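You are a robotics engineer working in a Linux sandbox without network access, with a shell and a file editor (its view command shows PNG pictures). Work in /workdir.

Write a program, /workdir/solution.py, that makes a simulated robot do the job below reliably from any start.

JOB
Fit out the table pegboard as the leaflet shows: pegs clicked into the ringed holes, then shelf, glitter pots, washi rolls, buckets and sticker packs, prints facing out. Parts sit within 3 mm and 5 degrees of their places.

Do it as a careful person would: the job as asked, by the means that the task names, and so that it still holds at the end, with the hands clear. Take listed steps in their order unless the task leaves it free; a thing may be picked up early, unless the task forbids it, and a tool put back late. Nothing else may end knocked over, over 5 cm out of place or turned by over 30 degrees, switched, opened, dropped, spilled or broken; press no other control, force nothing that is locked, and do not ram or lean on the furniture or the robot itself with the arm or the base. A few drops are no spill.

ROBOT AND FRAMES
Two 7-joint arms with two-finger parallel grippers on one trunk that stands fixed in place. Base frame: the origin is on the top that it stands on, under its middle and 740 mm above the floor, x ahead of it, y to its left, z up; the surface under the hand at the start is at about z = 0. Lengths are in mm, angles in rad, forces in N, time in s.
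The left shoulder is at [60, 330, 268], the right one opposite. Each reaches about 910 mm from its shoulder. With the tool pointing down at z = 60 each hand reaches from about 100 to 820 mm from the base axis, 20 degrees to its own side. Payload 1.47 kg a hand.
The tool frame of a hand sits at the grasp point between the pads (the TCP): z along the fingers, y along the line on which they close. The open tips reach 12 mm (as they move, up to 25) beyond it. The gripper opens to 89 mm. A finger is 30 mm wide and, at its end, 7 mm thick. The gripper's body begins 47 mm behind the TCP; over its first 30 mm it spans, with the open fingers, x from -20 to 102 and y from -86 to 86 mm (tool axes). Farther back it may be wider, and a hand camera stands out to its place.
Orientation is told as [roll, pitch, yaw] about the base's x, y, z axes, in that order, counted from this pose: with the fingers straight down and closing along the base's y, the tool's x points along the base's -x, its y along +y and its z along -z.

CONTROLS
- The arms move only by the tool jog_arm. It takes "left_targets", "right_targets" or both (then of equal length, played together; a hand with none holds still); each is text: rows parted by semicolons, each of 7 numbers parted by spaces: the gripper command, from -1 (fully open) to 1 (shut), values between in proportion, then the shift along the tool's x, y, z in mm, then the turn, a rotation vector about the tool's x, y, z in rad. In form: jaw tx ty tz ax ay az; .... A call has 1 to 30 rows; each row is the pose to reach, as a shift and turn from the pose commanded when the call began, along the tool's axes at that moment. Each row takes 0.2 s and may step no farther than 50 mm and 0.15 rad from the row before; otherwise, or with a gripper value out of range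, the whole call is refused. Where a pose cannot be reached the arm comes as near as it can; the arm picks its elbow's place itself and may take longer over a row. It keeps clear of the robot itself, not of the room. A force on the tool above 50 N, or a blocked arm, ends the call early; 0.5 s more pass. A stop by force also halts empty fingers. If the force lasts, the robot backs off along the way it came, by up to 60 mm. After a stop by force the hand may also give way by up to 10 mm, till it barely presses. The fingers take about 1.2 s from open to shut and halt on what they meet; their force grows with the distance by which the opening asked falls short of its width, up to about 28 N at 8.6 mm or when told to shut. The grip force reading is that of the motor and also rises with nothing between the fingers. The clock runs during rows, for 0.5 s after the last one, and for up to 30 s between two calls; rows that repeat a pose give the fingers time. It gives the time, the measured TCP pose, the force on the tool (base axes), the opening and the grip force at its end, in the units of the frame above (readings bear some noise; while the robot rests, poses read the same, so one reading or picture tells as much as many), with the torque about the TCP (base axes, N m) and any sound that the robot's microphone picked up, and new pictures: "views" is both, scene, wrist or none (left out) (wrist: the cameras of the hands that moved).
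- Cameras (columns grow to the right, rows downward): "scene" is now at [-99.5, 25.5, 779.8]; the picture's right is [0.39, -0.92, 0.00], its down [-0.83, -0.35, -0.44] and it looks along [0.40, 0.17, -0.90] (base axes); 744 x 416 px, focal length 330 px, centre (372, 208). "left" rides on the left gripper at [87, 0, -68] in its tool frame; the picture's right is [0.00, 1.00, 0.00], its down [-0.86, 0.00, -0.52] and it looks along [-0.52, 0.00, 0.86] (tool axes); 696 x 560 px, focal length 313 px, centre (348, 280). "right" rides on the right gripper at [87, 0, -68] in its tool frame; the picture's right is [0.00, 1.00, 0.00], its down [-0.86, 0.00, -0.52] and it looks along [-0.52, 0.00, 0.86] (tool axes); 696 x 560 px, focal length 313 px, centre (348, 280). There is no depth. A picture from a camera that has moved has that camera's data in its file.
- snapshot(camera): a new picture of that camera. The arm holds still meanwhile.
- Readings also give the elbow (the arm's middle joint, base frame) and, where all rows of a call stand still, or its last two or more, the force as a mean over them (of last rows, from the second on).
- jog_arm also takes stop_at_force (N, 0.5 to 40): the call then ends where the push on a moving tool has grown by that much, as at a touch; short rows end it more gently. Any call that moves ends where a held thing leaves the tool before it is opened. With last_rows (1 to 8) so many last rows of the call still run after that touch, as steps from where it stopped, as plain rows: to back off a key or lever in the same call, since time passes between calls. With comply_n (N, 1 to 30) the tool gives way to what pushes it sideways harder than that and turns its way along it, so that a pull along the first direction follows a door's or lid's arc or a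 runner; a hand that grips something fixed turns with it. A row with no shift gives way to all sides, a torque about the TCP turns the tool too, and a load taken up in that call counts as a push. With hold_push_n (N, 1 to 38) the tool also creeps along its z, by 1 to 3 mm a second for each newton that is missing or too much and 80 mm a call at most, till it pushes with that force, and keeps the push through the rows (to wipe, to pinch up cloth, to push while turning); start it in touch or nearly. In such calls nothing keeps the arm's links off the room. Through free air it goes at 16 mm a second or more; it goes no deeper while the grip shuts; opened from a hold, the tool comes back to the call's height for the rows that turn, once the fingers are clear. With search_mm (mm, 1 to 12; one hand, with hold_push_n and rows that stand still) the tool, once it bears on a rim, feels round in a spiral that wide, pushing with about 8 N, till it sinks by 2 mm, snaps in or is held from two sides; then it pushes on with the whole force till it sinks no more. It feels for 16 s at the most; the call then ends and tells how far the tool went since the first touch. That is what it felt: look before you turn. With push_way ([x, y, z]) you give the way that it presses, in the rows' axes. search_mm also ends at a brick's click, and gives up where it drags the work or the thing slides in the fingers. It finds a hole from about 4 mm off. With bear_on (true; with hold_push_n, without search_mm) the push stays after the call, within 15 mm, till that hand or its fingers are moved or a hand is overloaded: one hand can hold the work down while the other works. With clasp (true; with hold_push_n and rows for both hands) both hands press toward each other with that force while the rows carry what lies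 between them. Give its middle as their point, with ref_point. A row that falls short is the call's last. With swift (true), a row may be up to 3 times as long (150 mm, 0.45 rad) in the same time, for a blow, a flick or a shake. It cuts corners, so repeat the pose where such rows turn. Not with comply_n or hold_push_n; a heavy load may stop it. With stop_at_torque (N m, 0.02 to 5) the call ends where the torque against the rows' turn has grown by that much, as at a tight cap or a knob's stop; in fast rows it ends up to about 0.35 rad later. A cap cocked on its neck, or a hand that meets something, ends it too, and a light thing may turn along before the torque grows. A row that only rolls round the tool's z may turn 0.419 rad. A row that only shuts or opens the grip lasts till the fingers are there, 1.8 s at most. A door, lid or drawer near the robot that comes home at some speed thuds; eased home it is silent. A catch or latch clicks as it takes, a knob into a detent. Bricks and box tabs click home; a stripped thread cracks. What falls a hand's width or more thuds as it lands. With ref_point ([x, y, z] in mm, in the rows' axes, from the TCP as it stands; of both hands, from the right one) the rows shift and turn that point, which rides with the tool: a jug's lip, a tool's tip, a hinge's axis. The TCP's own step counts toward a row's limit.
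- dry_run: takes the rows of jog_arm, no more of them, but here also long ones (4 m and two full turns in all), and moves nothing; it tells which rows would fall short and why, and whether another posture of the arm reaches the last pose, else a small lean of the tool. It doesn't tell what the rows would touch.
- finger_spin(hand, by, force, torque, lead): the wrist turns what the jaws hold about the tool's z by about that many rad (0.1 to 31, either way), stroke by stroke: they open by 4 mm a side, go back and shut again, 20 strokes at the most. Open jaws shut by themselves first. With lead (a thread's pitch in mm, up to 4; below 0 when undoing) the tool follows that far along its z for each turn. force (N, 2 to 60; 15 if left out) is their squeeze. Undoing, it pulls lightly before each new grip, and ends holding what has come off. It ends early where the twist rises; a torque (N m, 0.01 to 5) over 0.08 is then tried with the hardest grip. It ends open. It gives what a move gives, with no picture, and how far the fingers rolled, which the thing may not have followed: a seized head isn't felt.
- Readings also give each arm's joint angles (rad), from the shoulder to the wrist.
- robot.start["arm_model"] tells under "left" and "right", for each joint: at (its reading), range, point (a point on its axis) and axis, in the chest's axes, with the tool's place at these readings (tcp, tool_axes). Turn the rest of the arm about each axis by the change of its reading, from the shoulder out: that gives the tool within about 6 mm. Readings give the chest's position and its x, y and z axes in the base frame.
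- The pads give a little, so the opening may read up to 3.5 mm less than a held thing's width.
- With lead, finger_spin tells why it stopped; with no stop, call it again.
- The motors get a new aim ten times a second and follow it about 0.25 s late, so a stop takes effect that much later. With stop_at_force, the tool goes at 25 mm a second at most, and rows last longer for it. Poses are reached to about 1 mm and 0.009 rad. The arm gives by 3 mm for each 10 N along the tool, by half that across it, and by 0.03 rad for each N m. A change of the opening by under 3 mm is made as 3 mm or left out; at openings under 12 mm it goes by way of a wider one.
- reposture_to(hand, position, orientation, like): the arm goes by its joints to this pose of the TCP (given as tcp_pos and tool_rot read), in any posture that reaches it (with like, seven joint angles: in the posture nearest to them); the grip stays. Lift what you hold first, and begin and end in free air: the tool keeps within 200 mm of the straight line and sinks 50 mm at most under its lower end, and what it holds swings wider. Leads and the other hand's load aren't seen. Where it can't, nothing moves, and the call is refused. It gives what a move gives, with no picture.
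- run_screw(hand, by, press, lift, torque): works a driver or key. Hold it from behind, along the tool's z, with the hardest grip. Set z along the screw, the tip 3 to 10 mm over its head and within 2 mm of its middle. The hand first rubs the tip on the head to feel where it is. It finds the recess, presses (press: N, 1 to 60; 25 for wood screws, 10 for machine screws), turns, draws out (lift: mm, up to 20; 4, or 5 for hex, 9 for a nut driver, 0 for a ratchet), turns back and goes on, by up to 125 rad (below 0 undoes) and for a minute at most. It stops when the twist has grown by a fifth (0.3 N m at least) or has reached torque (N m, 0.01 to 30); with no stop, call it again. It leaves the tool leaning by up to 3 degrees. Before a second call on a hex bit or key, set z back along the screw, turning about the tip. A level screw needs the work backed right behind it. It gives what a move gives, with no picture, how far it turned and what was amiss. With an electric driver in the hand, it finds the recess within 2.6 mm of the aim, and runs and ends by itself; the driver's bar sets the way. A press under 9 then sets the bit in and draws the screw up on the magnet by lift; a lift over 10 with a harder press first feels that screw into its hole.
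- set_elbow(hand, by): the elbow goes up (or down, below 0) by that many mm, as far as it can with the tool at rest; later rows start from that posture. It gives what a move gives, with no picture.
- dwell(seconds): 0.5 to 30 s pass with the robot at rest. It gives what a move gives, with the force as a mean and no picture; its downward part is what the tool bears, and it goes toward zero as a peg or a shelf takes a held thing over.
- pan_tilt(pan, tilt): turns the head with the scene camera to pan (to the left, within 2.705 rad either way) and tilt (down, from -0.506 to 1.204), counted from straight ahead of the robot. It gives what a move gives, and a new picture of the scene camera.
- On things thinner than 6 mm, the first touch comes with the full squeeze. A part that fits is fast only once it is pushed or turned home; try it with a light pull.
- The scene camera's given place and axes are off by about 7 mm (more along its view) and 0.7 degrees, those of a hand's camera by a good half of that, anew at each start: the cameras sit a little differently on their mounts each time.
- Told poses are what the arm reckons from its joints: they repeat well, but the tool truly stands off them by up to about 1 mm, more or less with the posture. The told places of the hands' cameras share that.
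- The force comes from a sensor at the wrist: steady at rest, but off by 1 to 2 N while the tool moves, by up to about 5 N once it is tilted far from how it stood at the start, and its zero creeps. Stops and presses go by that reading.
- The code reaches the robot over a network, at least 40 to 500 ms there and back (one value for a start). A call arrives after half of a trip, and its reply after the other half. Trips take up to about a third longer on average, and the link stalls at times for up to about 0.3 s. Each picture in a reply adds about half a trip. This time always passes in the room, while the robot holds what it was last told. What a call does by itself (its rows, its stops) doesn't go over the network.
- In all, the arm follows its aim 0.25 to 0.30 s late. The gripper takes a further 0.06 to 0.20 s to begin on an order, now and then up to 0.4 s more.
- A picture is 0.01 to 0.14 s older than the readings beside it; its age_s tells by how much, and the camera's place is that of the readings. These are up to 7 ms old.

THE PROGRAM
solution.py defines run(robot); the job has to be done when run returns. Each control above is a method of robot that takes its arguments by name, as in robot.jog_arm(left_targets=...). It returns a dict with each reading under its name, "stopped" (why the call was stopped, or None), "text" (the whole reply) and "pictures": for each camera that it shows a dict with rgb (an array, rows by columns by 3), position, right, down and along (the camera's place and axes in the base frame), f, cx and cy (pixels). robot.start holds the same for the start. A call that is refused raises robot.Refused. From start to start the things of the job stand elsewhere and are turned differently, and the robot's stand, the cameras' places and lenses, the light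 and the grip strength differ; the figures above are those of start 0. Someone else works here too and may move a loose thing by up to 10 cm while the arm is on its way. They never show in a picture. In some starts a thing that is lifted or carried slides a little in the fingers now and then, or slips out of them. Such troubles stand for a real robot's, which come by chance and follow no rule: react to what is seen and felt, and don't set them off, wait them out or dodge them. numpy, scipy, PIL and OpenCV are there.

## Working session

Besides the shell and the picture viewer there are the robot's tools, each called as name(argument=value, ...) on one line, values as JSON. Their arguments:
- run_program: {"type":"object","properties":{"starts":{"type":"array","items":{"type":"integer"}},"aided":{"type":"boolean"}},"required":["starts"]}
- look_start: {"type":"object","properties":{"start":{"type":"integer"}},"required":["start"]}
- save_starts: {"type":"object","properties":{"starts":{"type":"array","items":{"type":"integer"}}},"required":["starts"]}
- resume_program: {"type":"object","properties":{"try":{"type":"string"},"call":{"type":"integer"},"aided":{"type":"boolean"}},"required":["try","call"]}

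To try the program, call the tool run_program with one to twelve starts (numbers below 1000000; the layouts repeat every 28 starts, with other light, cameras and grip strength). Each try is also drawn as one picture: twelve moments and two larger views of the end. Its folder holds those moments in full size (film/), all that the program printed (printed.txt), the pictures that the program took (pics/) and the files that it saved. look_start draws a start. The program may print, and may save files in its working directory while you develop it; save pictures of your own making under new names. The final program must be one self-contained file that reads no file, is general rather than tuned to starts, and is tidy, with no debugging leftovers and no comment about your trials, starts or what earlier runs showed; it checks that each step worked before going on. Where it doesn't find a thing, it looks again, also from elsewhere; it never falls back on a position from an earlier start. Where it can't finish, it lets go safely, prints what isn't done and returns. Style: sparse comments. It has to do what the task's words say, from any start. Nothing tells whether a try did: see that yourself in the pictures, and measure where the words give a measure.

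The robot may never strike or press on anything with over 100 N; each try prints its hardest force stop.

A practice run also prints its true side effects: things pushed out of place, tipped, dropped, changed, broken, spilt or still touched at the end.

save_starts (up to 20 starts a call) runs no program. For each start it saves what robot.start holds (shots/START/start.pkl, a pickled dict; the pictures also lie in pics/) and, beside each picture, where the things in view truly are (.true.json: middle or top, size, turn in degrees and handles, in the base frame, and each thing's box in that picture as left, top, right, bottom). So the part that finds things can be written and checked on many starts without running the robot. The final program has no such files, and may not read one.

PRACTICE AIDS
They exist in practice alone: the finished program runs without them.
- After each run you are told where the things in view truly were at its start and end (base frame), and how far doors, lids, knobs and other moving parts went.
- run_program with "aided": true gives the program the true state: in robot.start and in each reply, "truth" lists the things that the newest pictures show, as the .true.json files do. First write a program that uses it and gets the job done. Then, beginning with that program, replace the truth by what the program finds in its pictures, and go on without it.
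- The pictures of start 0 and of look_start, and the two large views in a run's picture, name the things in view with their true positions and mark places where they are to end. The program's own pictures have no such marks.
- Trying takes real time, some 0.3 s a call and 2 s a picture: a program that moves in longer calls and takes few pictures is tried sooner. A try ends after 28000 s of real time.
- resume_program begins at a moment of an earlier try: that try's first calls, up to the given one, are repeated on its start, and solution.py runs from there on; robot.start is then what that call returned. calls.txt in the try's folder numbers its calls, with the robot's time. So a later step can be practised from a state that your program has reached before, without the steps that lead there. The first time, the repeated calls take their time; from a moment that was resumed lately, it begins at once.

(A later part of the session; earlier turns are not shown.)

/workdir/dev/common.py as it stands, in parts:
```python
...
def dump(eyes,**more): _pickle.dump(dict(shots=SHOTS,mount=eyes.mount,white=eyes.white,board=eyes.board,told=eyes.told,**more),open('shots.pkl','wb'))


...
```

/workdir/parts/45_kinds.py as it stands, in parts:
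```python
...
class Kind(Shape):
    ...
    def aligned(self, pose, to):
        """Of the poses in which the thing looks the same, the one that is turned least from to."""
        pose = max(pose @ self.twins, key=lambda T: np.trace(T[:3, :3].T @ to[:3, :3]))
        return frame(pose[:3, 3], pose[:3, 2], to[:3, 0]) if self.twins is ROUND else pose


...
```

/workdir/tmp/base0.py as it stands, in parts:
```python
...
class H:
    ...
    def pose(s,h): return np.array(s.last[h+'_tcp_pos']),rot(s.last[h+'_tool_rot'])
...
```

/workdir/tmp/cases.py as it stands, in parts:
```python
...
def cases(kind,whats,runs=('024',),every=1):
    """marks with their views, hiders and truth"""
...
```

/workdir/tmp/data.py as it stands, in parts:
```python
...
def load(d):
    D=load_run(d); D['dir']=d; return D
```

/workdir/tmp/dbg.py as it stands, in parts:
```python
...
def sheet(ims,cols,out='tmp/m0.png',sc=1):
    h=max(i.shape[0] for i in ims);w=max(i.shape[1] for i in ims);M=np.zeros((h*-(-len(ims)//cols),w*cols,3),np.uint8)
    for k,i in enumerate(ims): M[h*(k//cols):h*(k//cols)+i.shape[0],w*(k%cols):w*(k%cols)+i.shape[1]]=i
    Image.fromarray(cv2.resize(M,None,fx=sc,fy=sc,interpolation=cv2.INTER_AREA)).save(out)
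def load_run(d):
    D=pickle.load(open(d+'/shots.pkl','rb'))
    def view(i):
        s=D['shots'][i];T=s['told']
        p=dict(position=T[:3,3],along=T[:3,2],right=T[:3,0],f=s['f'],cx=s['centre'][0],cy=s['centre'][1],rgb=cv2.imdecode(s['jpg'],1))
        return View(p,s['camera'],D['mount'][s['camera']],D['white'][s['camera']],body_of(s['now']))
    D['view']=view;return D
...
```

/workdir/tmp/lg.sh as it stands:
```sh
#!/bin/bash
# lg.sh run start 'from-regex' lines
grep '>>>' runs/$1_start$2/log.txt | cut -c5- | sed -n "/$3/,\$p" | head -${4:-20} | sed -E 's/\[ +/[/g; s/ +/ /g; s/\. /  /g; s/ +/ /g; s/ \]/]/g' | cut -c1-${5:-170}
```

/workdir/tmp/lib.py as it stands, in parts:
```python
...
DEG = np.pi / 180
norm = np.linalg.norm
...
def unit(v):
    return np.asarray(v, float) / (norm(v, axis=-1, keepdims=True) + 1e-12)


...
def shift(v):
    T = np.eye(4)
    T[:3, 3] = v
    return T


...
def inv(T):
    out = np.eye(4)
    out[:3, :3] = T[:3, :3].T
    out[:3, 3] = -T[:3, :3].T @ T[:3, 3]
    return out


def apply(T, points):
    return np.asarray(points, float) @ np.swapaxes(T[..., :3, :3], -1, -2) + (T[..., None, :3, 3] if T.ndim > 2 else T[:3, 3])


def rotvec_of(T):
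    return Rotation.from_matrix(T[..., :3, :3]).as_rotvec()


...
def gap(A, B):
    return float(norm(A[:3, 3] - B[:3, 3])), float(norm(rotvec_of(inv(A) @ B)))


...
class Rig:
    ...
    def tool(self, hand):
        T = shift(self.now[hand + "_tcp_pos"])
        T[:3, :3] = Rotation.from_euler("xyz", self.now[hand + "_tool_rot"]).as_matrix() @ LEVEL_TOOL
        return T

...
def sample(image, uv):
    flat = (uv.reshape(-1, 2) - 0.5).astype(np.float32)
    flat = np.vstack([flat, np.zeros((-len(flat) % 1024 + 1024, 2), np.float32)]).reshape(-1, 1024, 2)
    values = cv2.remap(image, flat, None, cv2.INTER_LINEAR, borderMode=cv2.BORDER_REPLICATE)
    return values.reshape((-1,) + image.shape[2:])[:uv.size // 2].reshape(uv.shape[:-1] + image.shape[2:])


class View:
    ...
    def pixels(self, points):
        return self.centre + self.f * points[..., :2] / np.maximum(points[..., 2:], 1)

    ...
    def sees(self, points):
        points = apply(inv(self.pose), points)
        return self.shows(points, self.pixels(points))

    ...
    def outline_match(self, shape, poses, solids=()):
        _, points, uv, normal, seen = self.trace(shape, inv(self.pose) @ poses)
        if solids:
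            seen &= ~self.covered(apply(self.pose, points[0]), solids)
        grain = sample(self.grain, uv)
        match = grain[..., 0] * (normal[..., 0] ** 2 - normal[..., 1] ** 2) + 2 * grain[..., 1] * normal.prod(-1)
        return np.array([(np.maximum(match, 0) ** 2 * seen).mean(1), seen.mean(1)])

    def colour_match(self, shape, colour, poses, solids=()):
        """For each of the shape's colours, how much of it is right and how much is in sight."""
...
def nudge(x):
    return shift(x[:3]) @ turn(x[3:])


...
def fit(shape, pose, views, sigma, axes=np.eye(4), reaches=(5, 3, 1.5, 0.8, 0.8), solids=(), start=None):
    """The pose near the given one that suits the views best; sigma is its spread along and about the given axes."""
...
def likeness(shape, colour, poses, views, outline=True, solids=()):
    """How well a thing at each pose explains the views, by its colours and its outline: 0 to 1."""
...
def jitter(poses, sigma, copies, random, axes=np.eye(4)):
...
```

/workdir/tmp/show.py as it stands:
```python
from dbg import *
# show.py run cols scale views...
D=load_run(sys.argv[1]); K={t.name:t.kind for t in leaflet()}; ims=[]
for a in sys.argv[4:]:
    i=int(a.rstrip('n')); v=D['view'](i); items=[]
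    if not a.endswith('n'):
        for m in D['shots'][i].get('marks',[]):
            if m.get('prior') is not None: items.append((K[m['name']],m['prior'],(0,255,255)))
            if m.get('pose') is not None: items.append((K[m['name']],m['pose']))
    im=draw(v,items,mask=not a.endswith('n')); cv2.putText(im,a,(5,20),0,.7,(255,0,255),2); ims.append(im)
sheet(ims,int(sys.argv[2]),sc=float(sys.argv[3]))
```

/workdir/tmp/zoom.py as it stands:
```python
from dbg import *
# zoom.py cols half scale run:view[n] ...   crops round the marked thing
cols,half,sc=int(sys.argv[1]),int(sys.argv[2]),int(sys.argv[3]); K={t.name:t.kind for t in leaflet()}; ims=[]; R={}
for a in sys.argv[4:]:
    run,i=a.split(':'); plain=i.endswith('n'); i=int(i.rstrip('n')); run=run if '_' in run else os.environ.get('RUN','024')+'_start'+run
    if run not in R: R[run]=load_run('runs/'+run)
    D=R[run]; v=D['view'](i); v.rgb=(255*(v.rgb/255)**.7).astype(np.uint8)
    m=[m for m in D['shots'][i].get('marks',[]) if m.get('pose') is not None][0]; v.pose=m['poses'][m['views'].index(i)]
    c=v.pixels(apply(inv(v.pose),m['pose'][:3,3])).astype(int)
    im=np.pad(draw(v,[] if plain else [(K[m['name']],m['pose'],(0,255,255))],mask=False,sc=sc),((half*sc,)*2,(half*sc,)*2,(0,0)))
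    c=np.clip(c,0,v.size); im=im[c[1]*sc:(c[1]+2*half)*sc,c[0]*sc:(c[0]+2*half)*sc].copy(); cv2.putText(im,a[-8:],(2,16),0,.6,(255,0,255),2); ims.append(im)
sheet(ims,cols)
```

```bash
cd /workdir && python3 tmp/zoom.py 4 100 2 63:57 63:58 63:59 63:60 56:47 56:48 56:59 56:60 75:68 75:69 75:86 75:87; tmp/lg.sh 024 63 'pick blue pot' 12 200;  tmp/lg.sh 024 75 'pick black roll' 26 200
```

```text
pick blue pot t953 #393 left cost 2.4 g3
 confirm v55l,56l True L0.90 moved [0.6 0.5 -0] est-true [-0.1 0.1 -0.1] yaw 14 tilt 0
 place t989 #412 cost 1.4
 measure v57l,58r L0.69 slide [-1.1 0.5 -1.9 0.2 -15.2 0.1] arm [0 0 0.] w 29.6 est-true [-2.6 -0.9 0.9] yaw -78 tilt 0
 place t1006 #420 cost 1.4
 measure v59l,60r L0.70 slide [3.2 0 1.3 0 12.1 0] arm [0 0 0.] w 29.6 est-true [0.9 -0.5 1] yaw -63 tilt 15
 place t1027 #429 cost 1.2
 measure v61l,62r L0.72 slide [-1.3 0.2 -1 0.1 -6.6 0] arm [0 0 0.] w 29.6 est-true [-0 -0.9 1.7] yaw -77 tilt 3
 peck 4 [-1.8 0.8 1] [0.7 2.1 0.8]
 check blue pot v63l,64r True L0.74 done True off [0.1 0.2 -0.3 -0.8 -0 -0] est-true [-0.3 -1.4 0.5] yaw -79 tilt 2
pick black roll t1077 #457 right cost 7.1 g2
 confirm v65r,66r True L0.72 moved [1.8 -0.7 -0] est-true [2.2 -0 -0.5] yaw 157 tilt 0
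pick black roll t1087 #500 left cost 7.1 g3
 confirm v66l,67l True L0.92 moved [-0.7 1.4 -0.1] est-true [1.9 -0.2 -0.3] yaw 99 tilt 0
 place t1136 #523 cost 1.8
 measure v68l,69r L0.46 slide [-0.9 0.1 -11.9 0.1 0.3 -0.1] arm [-0.3 -0.1 0.2] w 43.2 est-true [-11 1.4 4] yaw 90 tilt 90
 place t1169 #536 cost 0.2
 measure v70l,71r L0.50 slide [0.1 0.2 9 0.1 11.4 -0.1] arm [-0.4 -0.3 0.4] w 43.2 est-true [-1.9 -0.2 1.6] yaw 92 tilt 89
 place t1214 #551 cost 0.3
 measure v72l,73r L0.63 slide [0.2 -0 4.2 -0.1 -11.6 0] arm [-0.2 -0.4 -0.5] w 43.2 est-true [0.9 -1.2 0.4] yaw 128 tilt 80
 place t1253 #564 cost 0.4
 measure v74l,75r L0.45 slide [6.9 0.1 -8 -0 5.6 0] arm [-0.1 -0.5 -0.1] w 43.2 est-true [-3.2 5.8 6.8] yaw -83 tilt 91
 feel stopped #578 stopped in row 3 (left hand): the force on the tool changed by as much [-44.8 -0.7 2.1] [-0.7 0.8 -0.2]
 feel stopped #582 stopped in row 2 (left hand): the force on the tool changed by as much [-0.8 2.3 5.3] [-0.9 1.2 2.2]
 check black roll v76l,77r True L0.69 done True off [0.9 -0.8 -1.5 0 -1 1.4] est-true [1.4 -1.5 -0] yaw 86 tilt 91
pick pink roll t1317 #592 left cost 6.0 g3
 confirm v78l,79l True L0.89 moved [-1 1 -0.1] est-true [0.4 -0.4 -0.3] yaw -99 tilt 0
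 place t1369 #612 cost 1.7
 measure v80l,81r L0.38 slide [0.7 -0.1 0.3 -0.1 5.5 0] arm [-0.3 -0.1 0.2] w 43.5 est-true [0.6 0.9 0.5] yaw 90 tilt 90
 check pink roll v82l,83r True L0.55 done False off [2.4 -0.3 -0.8 -0 -0.6 -2.4] est-true [1 -1 0.7] yaw 88 tilt 91
mend pink roll t1428 #643 left cost 1.4 g3
 check pink roll v84l,85r True L0.61 done False off [2.4 -0.3 -0.8 -0 -0.8 -2.9] est-true [1 -1 0.7] yaw 88 tilt 91
 measure v86l,87r L0.32 slide [1.2 0.2 -3 0.2 -3.3 -0.1] arm [0 0 0.] w 42.3 est-true [-1.8 1 1.2] yaw 87 tilt 90
 check pink roll v88l,89r True L0.67 done False off [2.7 -1.7 -0.7 0 -0.6 2.5] est-true [1.3 -0.5 0.8] yaw 94 tilt 91
mend pink roll t1499 #677 left cost 1.4 g3
 check pink roll v90l,91r True L0.69 done False off [2.9 -1.8 -0.9 0 -0.6 2.5] est-true [1.6 -0.6 0.6] yaw 94 tilt 91
 measure v92l,93r L0.43 slide [-0.2 0.3 0.6 0.2 0.5 -0.1] arm [0 0 0.] w 42.9 est-true [1.3 -0.9 -0.1] yaw 94 tilt 90
 check pink roll v94l,95r True L0.58 done True off [1.6 -1.4 -0.8 0 -0.7 0.7] est-true [1.4 -1.1 0.7] yaw 91 tilt 91
```

View /workdir/tmp/m0.png

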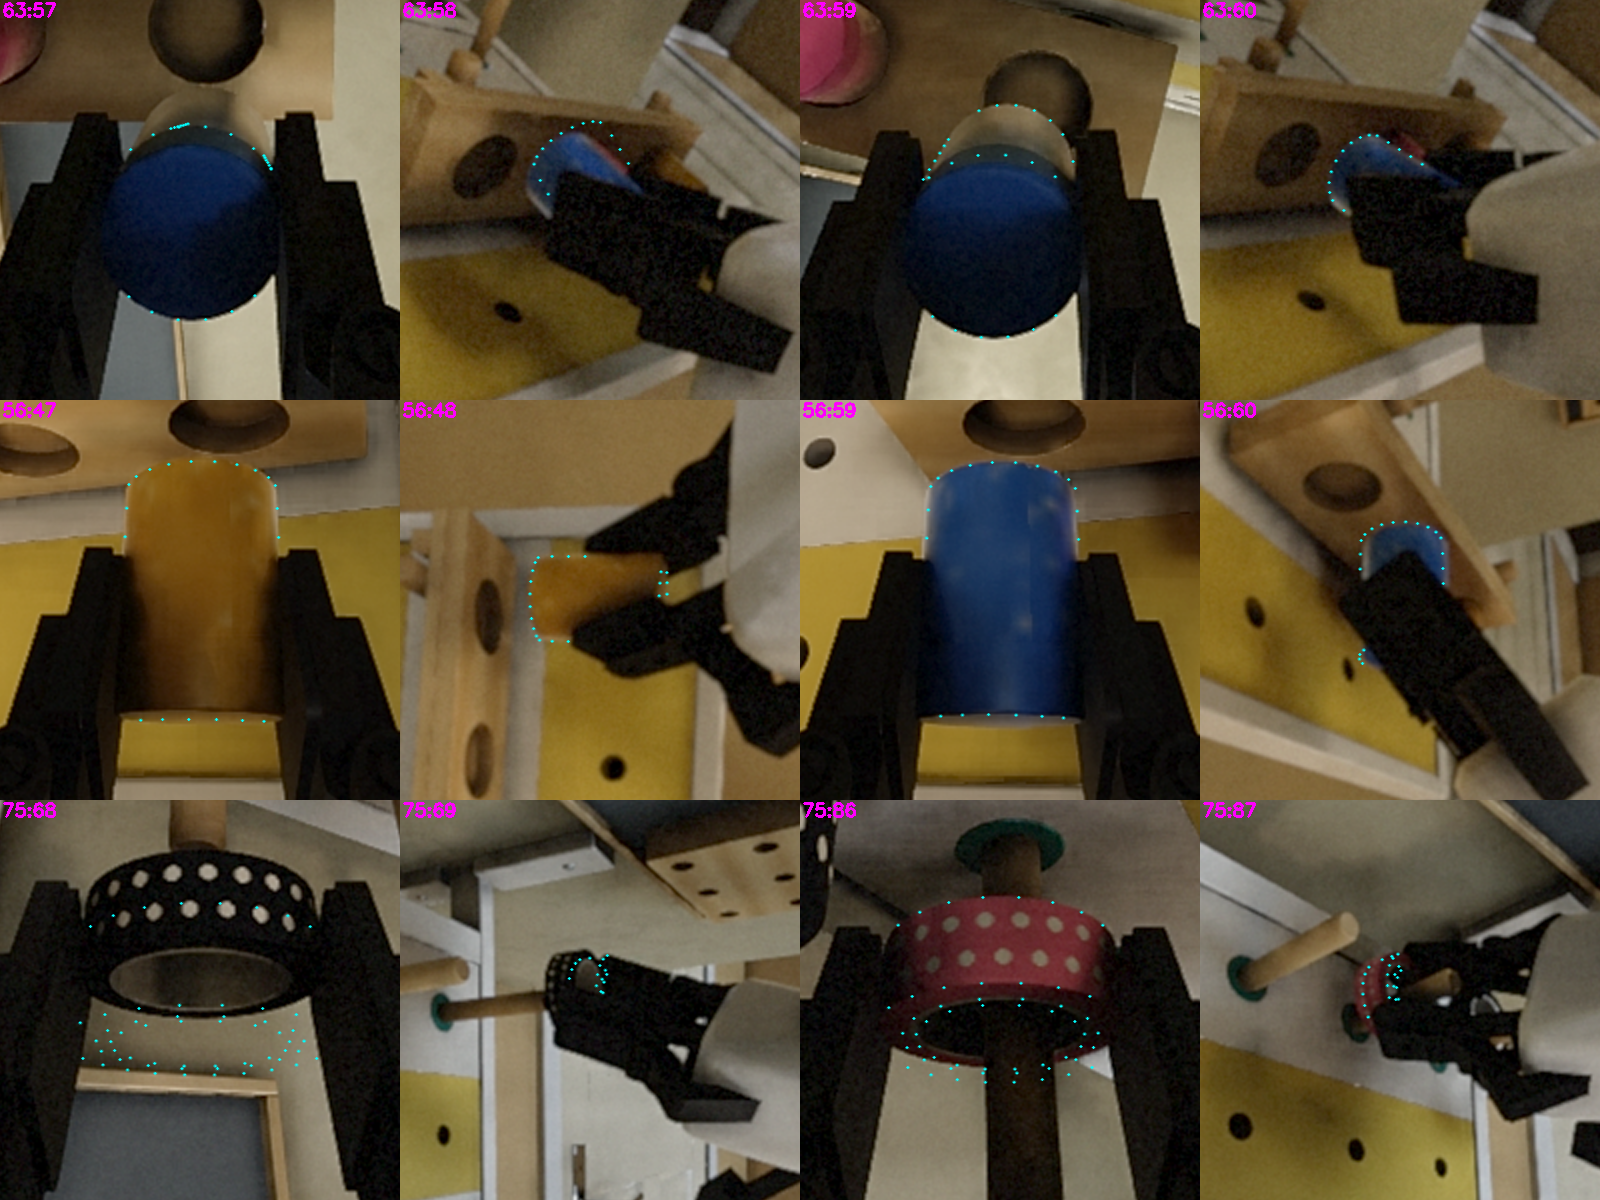

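```bash
cd /workdir
tmp/lg.sh 024 69 'pick peg 7' 36 170; tmp/lg.sh 024 60 'DROP' 8 170; grep -B3 -A1 'left the tool' runs/024_start6[09]/log.txt | cut -c1-230
```

```text
pick peg 7 t421 #181 left cost 4.1 g2
 confirm v25l True L0.76 moved [0.4 -0.1 0] -
 place t441 #192 cost 2.7
 !trouble the left arm did not get through (stopped in row 17 (left hand): the held thing left the tool; the commanded pose is now the measured one) expect
 !trouble the left arm did not get through (stopped in row 17 (left hand): the held thing left the tool; the commanded pose is now the measured one) fail
 DROP peg 7 #194 at [553 608 374.] hung False
 SEEK peg 7 #194 fallen True near [553.14 607.75 374.42]
 find peg 7 v26l,27l True L0.66 [463.1 563.8 32.5 -81 79.3 62.1] was None -
 SEEK peg 7 #201 fallen True near [463.1 563.84 32.54]
 find peg 7 v28l,29l True L0.60 [411.5 599.4 25.5 4.9 90.1 4.3] was None -
 !trouble the hands can't get at it advance
pick peg 7 t474 #208 left cost 5.7 g5
 confirm v30l,31l True L0.56 moved [2 0.7 -0.3] -
 !trouble the fingers missed it fail
pick peg 7 t499 #223 left cost 7.7 g5
 confirm v32l,33l True L0.58 moved [0.2 -3.8 -0] -
 !trouble the fingers missed it fail
pick peg 7 t521 #238 left cost 9.7 g5
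 confirm v34l,35l True L0.56 moved [-0.6 -4.4 0.8] -
 !trouble the way to it is not clear clear_for
pick peg 8 t533 #248 left cost 1.9 g0
 confirm v36l True L0.73 moved [-0.2 -8.5 0] -
 place t549 #257 cost 1.5
 slid v37l False L0.68 arm [0.1 0 0.5] -
 seat 1 [0.1 -1.2 -0.8] [-1.9 0.3 0.3]
pick peg 9 t568 #265 left cost 2.3 g2
 confirm v38l True L0.82 moved [-1.2 0.3 0.2] -
 place t588 #275 cost 0.9
 slid v39l False L0.74 arm [0.3 -0.3 0.6] -
 seat 1 [-1.1 -0.8 -0.2] [-1.4 0.4 0.2]
pick peg 7 t610 #284 left cost 7.6 g5
 confirm v40l,41l True L0.50 moved [4.2 -1.2 -1.6] -
 !trouble the fingers missed it fail
pick peg 7 t641 #302 left cost 9.3 g5
 confirm v42l,43l True L0.51 moved [0.7 -5.6 0.3] -
 !trouble the way to it is not clear clear_for
 DROP shelf #289 at [278 -6 193.] hung False
 SEEK shelf #289 fallen True near [277.53 -5.64 193.25]
 find shelf v43l,44l True L0.75 [282.2 31.2 22 1.6 -3.3 65.8] was None est-true [-0.8 1.2 -5] yaw -115 tilt 6
pick shelf t694 #295 left cost 0.8 g2
 confirm v45l,46l True L0.78 moved [0.6 -0.9 5.1] est-true [-0.2 0.4 0.1] yaw -115 tilt 6
 hand_over t724 #309 cost 3.9
 measure v47l,48r L0.82 slide [-0.8 0.2 0.7 -0 -0.2 -0.4] arm [0 0 0.] w 54.0 est-true [0.6 0.3 0.3] yaw -150 tilt 0
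 place t750 #321 cost 2.3
runs/024_start60/log.txt-#286 jog_arm {'left_targets': 5} t=671.8 [] l:[257.4, 91.0, 54.1] F[-0.9, 1.4, -0.5] w54.0 q[0.771, -0.117, -0.155, 2.801, 0.991, 0.663, 0.74]
runs/024_start60/log.txt-#287 jog_arm {'left_targets': 3} t=673.3 [] l:[256.6, 89.7, 96.5] F[-0.8, 1.3, -0.5] w54.0 q[0.723, -0.278, -0.14, 2.805, 0.805, 0.768, 0.934]
runs/024_start60/log.txt->>>  hand_over t673 #287 cost 4.6
runs/024_start60/log.txt:#288 jog_arm {'left_targets': 11} t=675.7 ['stopped in row 6 (left hand): the held thing left the tool; the commanded pose is now the measured one'] l:[319.2, 28.0, 208.3] F[-0.9, 1.2, 0.2] w42.5 q[0.714, 
runs/024_start60/log.txt:>>>   !trouble the left arm did not get through (stopped in row 6 (left hand): the held thing left the tool; the commanded pose is now the measured one) expect
runs/024_start60/log.txt:>>>   !trouble the left arm did not get through (stopped in row 6 (left hand): the held thing left the tool; the commanded pose is now the measured one) fail
runs/024_start60/log.txt-#289 dwell {'seconds': 1.0} t=677.4 [] 
--
runs/024_start69/log.txt-#191 jog_arm {'left_targets': 8} t=439.2 [] l:[452.7, 505.1, 107.6] F[-0.4, -0.2, 0.0] w12.0 q[0.335, 0.492, -1.121, 2.122, 0.969, 1.391, 0.524]
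runs/024_start69/log.txt-#192 jog_arm {'left_targets': 5} t=440.8 [] l:[452.1, 505.0, 173.3] F[-0.2, -0.1, -0.2] w12.0 q[0.445, 0.328, -1.237, 2.084, 0.82, 1.438, 0.672]
runs/024_start69/log.txt->>>  place t441 #192 cost 2.7
runs/024_start69/log.txt:#193 jog_arm {'left_targets': 17} t=445.3 ['heard: thud', 'stopped in row 17 (left hand): the held thing left the tool; the commanded pose is now the measured one'] l:[526.2, 596.6, 378.4] F[-0.1, 0.1, 0.2
runs/024_start69/log.txt:>>>   !trouble the left arm did not get through (stopped in row 17 (left hand): the held thing left the tool; the commanded pose is now the measured one) expect
runs/024_start69/log.txt:>>>   !trouble the left arm did not get through (stopped in row 17 (left hand): the held thing left the tool; the commanded pose is now the measured one) fail
runs/024_start69/log.txt-#194 dwell {'seconds': 1.0} t=446.9 [] 
```

```bash
cd /workdir && python3 tmp/show.py runs/024_start68 4 0.57 65 66 67 68 69 72 73 74 77 78 79 80
```

```text
(no output)
```

View /workdir/tmp/m0.png

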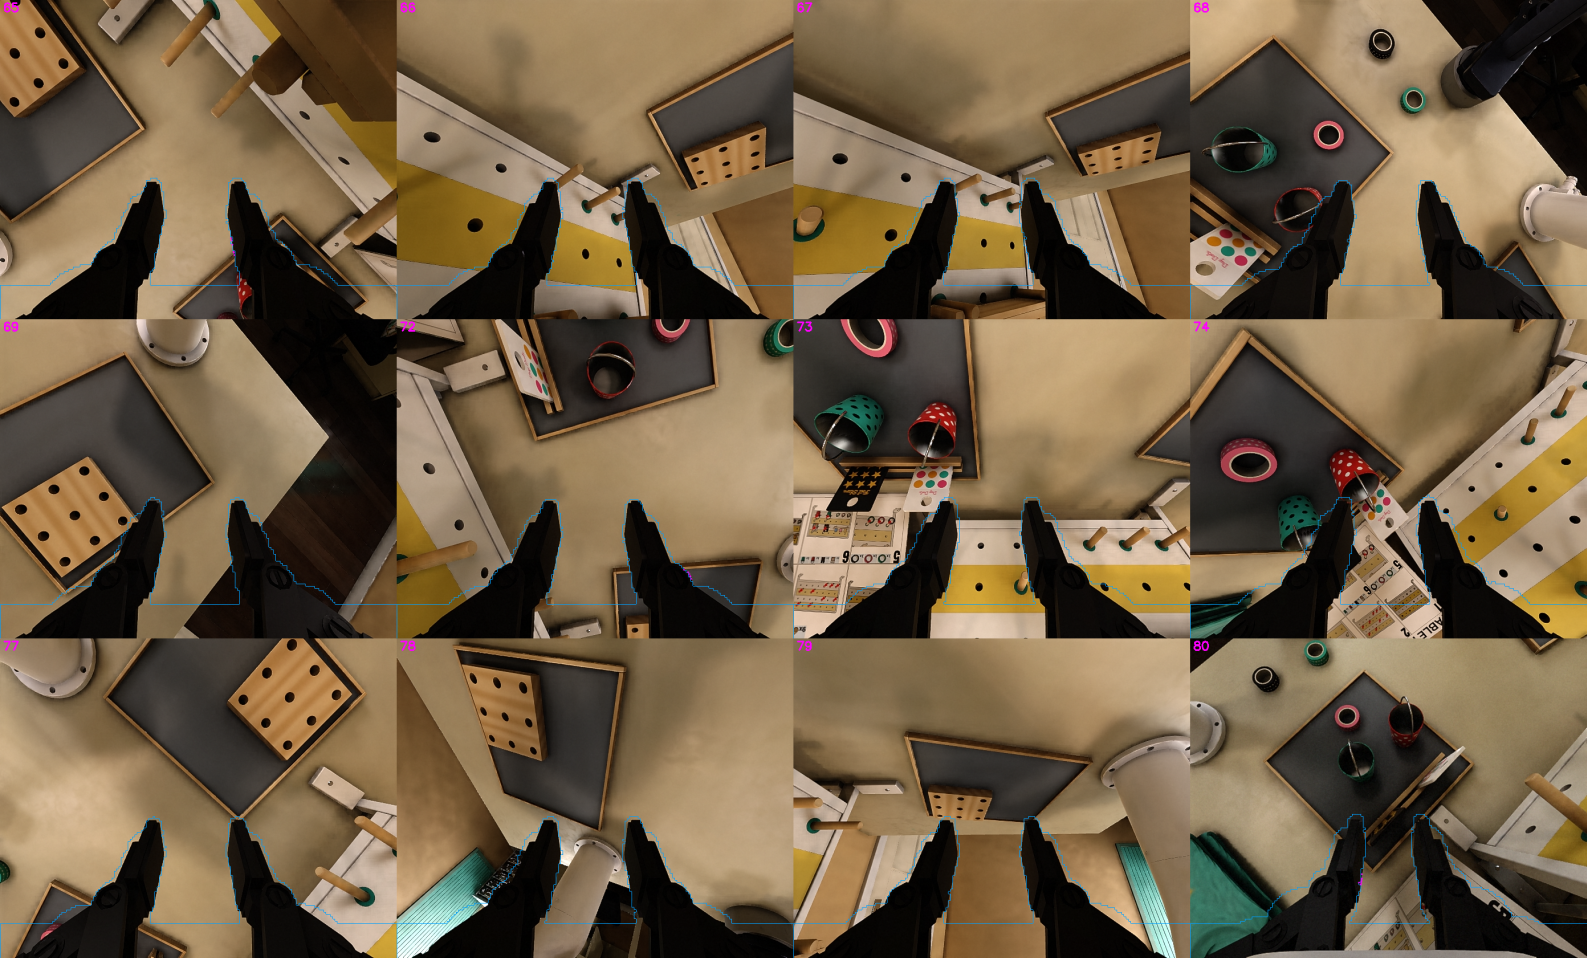

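```bash
cd /workdir && cat > tmp/ih3.py <<'E'
from cases import *
SLIDING=np.array([4, 0.5, 4, 0.012, 0.12, 0.012]); TIGHT=np.array([1.5,.8,1.5,.01,.02,.01])
rng=np.random.default_rng(1); out=[]
def bias(c):
    B=c['board'][:3,3]; return np.array([B[0]-(576 if B[0]>551 else 526)+.8,0,0])
def feats(kind,c,T):
    right,seen=np.swapaxes(sum(v.colour_match(kind,c['colour'],T[None],c['hiders']) for v in c['vs']),0,1)
    return dict(cr=right[:,0],cs=seen[:,0],o=np.array([v.outline_match(kind,T[None],c['hiders'])[:,0] for v in c['vs']]))
for kind in [globals()[k] for k in sys.argv[1].split(',')]:
  for c in cases(kind,['measure'],sys.argv[2:]):
    t=c['truth']; tt=min(t['tilt'],180-t['tilt']); tool=c['tool']
    def err(T): return max(norm(T[:3,3]-t['centre']-bias(c)),abs(np.arccos(np.clip(abs(T[2,2]),0,1))/DEG-tt)/1.5)
    R=min([fit(kind,P,c['vs'],TIGHT,tool,(2,1.2,.8,.8),c['hiders']) for P in (c['prior'],c['pose'])],key=err)
    if err(R)>2.2: continue
    for case in 'ABCD':
        ax=shift(R[:3,3]-tool[:3,3])@tool; d=rng.normal(0,1,6)*(1,.6,1,.008,.01,.008)
        g=unit(tool[2,:3]*(1,0,1))
        if case=='B': d[:3]+=6*g
        if case=='C': d[4]+=rng.choice([-1,1])*8*DEG
        if case=='D': d[:3]+=12*unit(g*rng.random()-Z*rng.random())
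        prior=ax@nudge(d)@inv(ax)@R
        C=[fit(kind,prior,c['vs'],TIGHT,tool,(2,1.2,.8,.8),c['hiders']),fit(kind,prior,c['vs'],SLIDING,tool,(4,2.5,1.5,.8,.8),c['hiders'])]
        for sig,n,k in ((TIGHT,300,2),(SLIDING,900,3),(SLIDING*(3,1,3,1,1.5,1),2000,3)):
            seeds=jitter(prior[None],sig,n,rng,tool)
            for T in seeds[np.argsort(-likeness(kind,c['colour'],seeds,c['vs']))[:k]]: C.append(fit(kind,prior,c['vs'],sig,tool,(2,1.2,.8,.8),c['hiders'],T))
        rows=[]
        for T in C:
            T=kind.aligned(T,prior); A=kind.aligned(R,T)
            rows.append(dict(feats(kind,c,T),d=np.r_[(T-prior)[:3,3]@tool[:3,:3],rotvec_of(T@inv(prior))@tool[:3,:3]/DEG],e=gap(T,A),down=-g))
        out.append(dict(kind=c['name'].split()[-1],run=c['run'],i=c['i'],case=case,rows=rows))
pickle.dump(out,open(f'tmp/ih3_{sys.argv[1][:3]}.pkl','wb'))
E
export OMP_NUM_THREADS=1; time (timeout 570 python3 tmp/ih3.py POT,BUCKET 024 > tmp/a.txt 2>&1 & timeout 570 python3 tmp/ih3.py ROLL,PACK,SHELF 024 > tmp/b.txt 2>&1; wait); cat tmp/a.txt tmp/b.txt
cat > tmp/ih4.py <<'E'
import pickle,glob,numpy as np
O=sum([pickle.load(open(f,'rb')) for f in glob.glob('tmp/ih3_*.pkl')],[])
def L(r,mode):
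    col=((r['cr']+.01)/(r['cs']+.03)); o=r['o'].sum(0); ol=o[0]/(o[1]+.04)
    if mode=='std': return np.sqrt(col.prod()**(1/len(col))*ol)
    if mode=='outl': return ol
    if mode=='own': return np.sqrt(col[0]*ol)
    if mode=='soft': return np.sqrt((.3+.7*col.mean())*ol)
    if mode=='sum': return (o[0]-.35*o[1])/1.0
    if mode=='sumc': return np.sqrt(col.prod()**(1/len(col))*o[0]/(o[1]+.3))
for mode in ('std','outl','own','soft','sumc'):
  for w in (0,.01,.02,.03):
    s=f'{mode:5s}{w:5.2f}'
    for kind in ('pot','roll','bucket','pack','shelf'):
        s+=' | '+kind[:3]
        for case in 'ABCD':
            bad=n=0
            for o in O:
                if o['kind']==kind and o['case']==case:
                    r=max(o['rows'],key=lambda r:L(r,mode)-w*np.log1p(((r['d']/1.5)**2).sum()))
                    bad+=r['e'][0]>2.5 or r['e'][1]>4*np.pi/180; n+=1
            s+=f' {bad}'
        s+=f'/{n}'
    print(s)
E
python3 tmp/ih4.py
```

```text
std   0.00 | pot 4 5 6 5/19 | rol 4 4 4 5/23 | buc 3 4 0 4/22 | pac 0 0 0 0/14 | she 1 1 0 2/12
std   0.01 | pot 4 4 7 5/19 | rol 4 5 4 5/23 | buc 0 3 1 6/22 | pac 0 0 0 0/14 | she 1 1 0 2/12
std   0.02 | pot 1 2 7 5/19 | rol 3 5 4 5/23 | buc 0 4 2 6/22 | pac 0 0 0 0/14 | she 1 1 0 2/12
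std   0.03 | pot 1 3 8 5/19 | rol 1 6 6 5/23 | buc 0 5 6 8/22 | pac 0 0 1 0/14 | she 1 1 0 2/12
outl  0.00 | pot 4 4 5 5/19 | rol 0 2 1 4/23 | buc 2 3 2 4/22 | pac 0 0 0 0/14 | she 1 0 0 1/12
outl  0.01 | pot 4 4 5 4/19 | rol 0 2 1 4/23 | buc 0 2 1 4/22 | pac 0 0 0 0/14 | she 1 0 0 1/12
outl  0.02 | pot 3 3 5 4/19 | rol 0 2 2 4/23 | buc 0 3 2 6/22 | pac 0 0 0 0/14 | she 1 0 0 1/12
outl  0.03 | pot 2 3 6 4/19 | rol 0 2 2 4/23 | buc 0 3 3 6/22 | pac 0 0 0 0/14 | she 1 0 0 1/12
own   0.00 | pot 4 5 5 5/19 | rol 0 1 1 4/23 | buc 4 5 4 7/22 | pac 0 0 0 0/14 | she 1 0 0 1/12
own   0.01 | pot 4 6 5 4/19 | rol 0 1 1 4/23 | buc 2 5 3 8/22 | pac 0 0 0 0/14 | she 1 0 0 1/12
own   0.02 | pot 2 5 6 4/19 | rol 0 1 3 4/23 | buc 2 5 5 9/22 | pac 0 0 0 0/14 | she 1 0 0 1/12
own   0.03 | pot 1 3 9 6/19 | rol 0 2 3 4/23 | buc 1 5 8 9/22 | pac 0 0 1 0/14 | she 1 0 0 1/12
soft  0.00 | pot 4 5 5 5/19 | rol 0 1 1 4/23 | buc 2 2 1 5/22 | pac 0 0 0 0/14 | she 1 0 0 1/12
soft  0.01 | pot 3 4 7 5/19 | rol 0 2 1 4/23 | buc 0 3 1 5/22 | pac 0 0 0 0/14 | she 1 0 0 1/12
soft  0.02 | pot 1 3 7 5/19 | rol 0 2 3 4/23 | buc 0 4 1 5/22 | pac 0 0 0 0/14 | she 1 0 0 1/12
soft  0.03 | pot 1 2 8 5/19 | rol 0 3 4 4/23 | buc 0 5 4 7/22 | pac 0 0 1 0/14 | she 1 0 0 1/12
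sumc  0.00 | pot 4 4 6 5/19 | rol 4 4 4 5/23 | buc 3 3 1 4/22 | pac 0 0 0 0/14 | she 1 1 0 2/12
sumc  0.01 | pot 4 3 7 5/19 | rol 4 5 4 5/23 | buc 0 3 1 5/22 | pac 0 0 0 0/14 | she 1 1 0 2/12
sumc  0.02 | pot 1 2 7 4/19 | rol 3 5 4 5/23 | buc 0 4 2 6/22 | pac 0 0 0 0/14 | she 1 1 0 2/12
sumc  0.03 | pot 0 3 11 4/19 | rol 0 6 6 5/23 | buc 0 6 6 8/22 | pac 0 0 1 0/14 | she 1 1 0 2/12
real	2m7.961s
user	3m27.244s
sys	0m3.621s
```

```bash
cd /workdir && cat > tmp/tab.py <<'E'
from dbg import *
ims=[]
for r in (68,69,63):
    D=load_run(f'runs/024_start{r}'); B=D['board']
    xs,ys=np.meshgrid(np.arange(300,-800,-2.5),np.arange(900,-1300,-2.5),indexing='ij'); P=apply(B,np.dstack([xs,ys,0*xs-100]).reshape(-1,3))
    best=np.full(len(P),1e9); im=np.zeros((len(P),3),np.uint8)
    for i in list(range(0,14))+list(range(14,len(D['shots']),3))[:40]:
        v=D['view'](i); ok=v.sees(P); d=norm(P-v.pose[:3,3],axis=1)/np.maximum(unit(v.pose[:3,3]-P)[:,2],.01)**2; ok&=d<best
        im[ok]=sample(v.rgb,v.pixels(apply(inv(v.pose),P[ok]))); best[ok]=d[ok]
    im=im.reshape(*xs.shape,3).copy()
    for x in range(-800,301,100):
        for y in range(-1300,901,100): cv2.circle(im,(int((900-y)/2.5),int((300-x)/2.5)),3 if x==0 or y==0 else 1,(0,255,255),-1)
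    print(B[:3,3]); ims.append(im)
sheet(ims,1)
E
timeout 500 python3 tmp/tab.py
```

```text
[576.45 129.03 100.  ]
[574.53 231.44 100.2 ]
[ 525.85 -120.46   99.71]
```

View /workdir/tmp/m0.png

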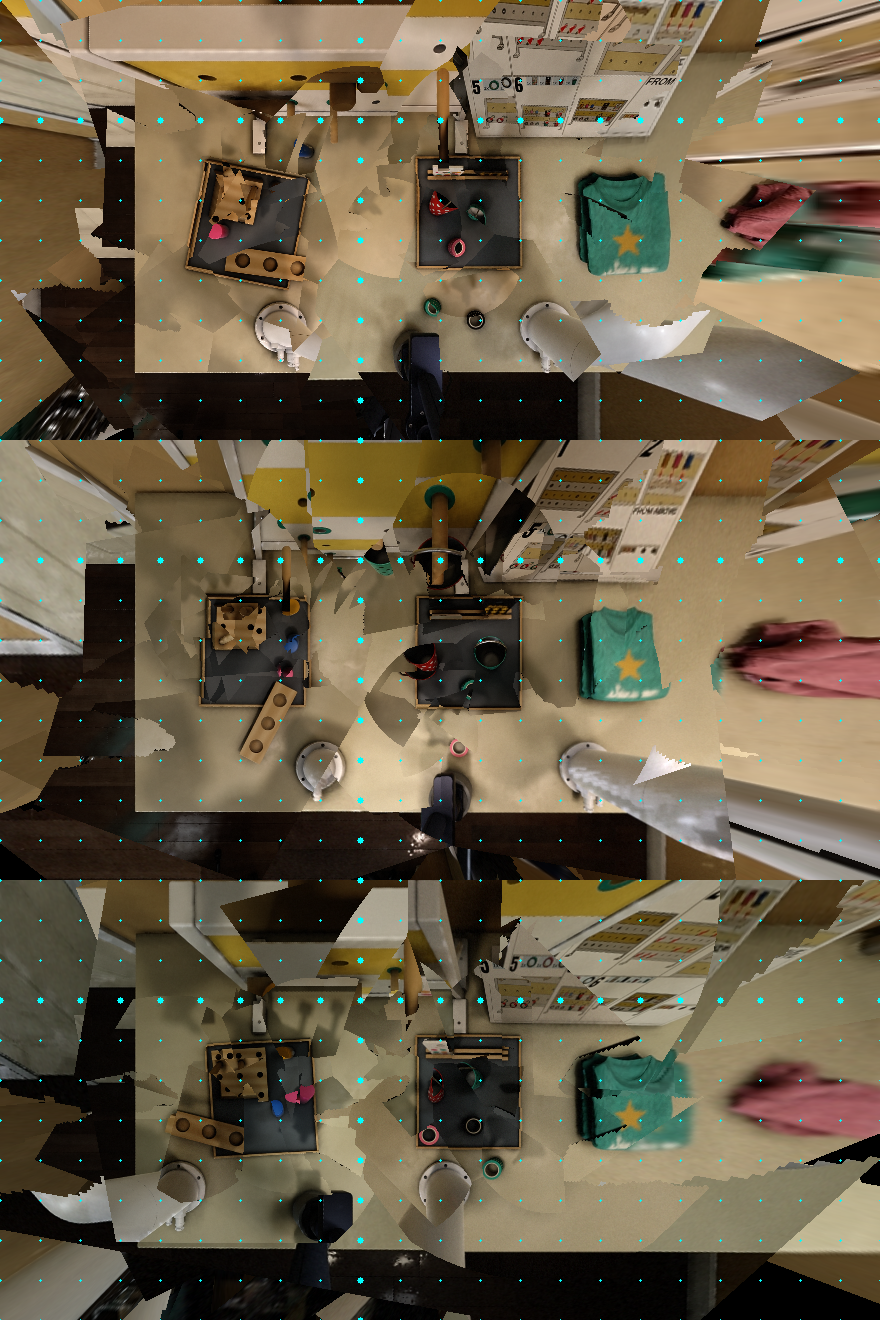

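```bash
cd /workdir && wc -l parts/*.py && cat build.sh
```

```text
    99 parts/10_geom.py
   168 parts/20_arm.py
   302 parts/30_rig.py
   128 parts/40_shapes.py
   142 parts/45_kinds.py
   240 parts/50_sight.py
   168 parts/60_eyes.py
   216 parts/70_stock.py
   164 parts/80_plan.py
   385 parts/90_job.py
  2012 total
#!/bin/bash
# build.sh [dev file]: parts -> solution.py (and tmp/lib.py, the plain parts for offline tools)
cd /workdir; cat parts/*.py > solution.py; cp solution.py tmp/lib.py
if [ -n "$1" ]; then cat dev/common.py "$@" >> solution.py; fi
python3 -m py_compile solution.py
```

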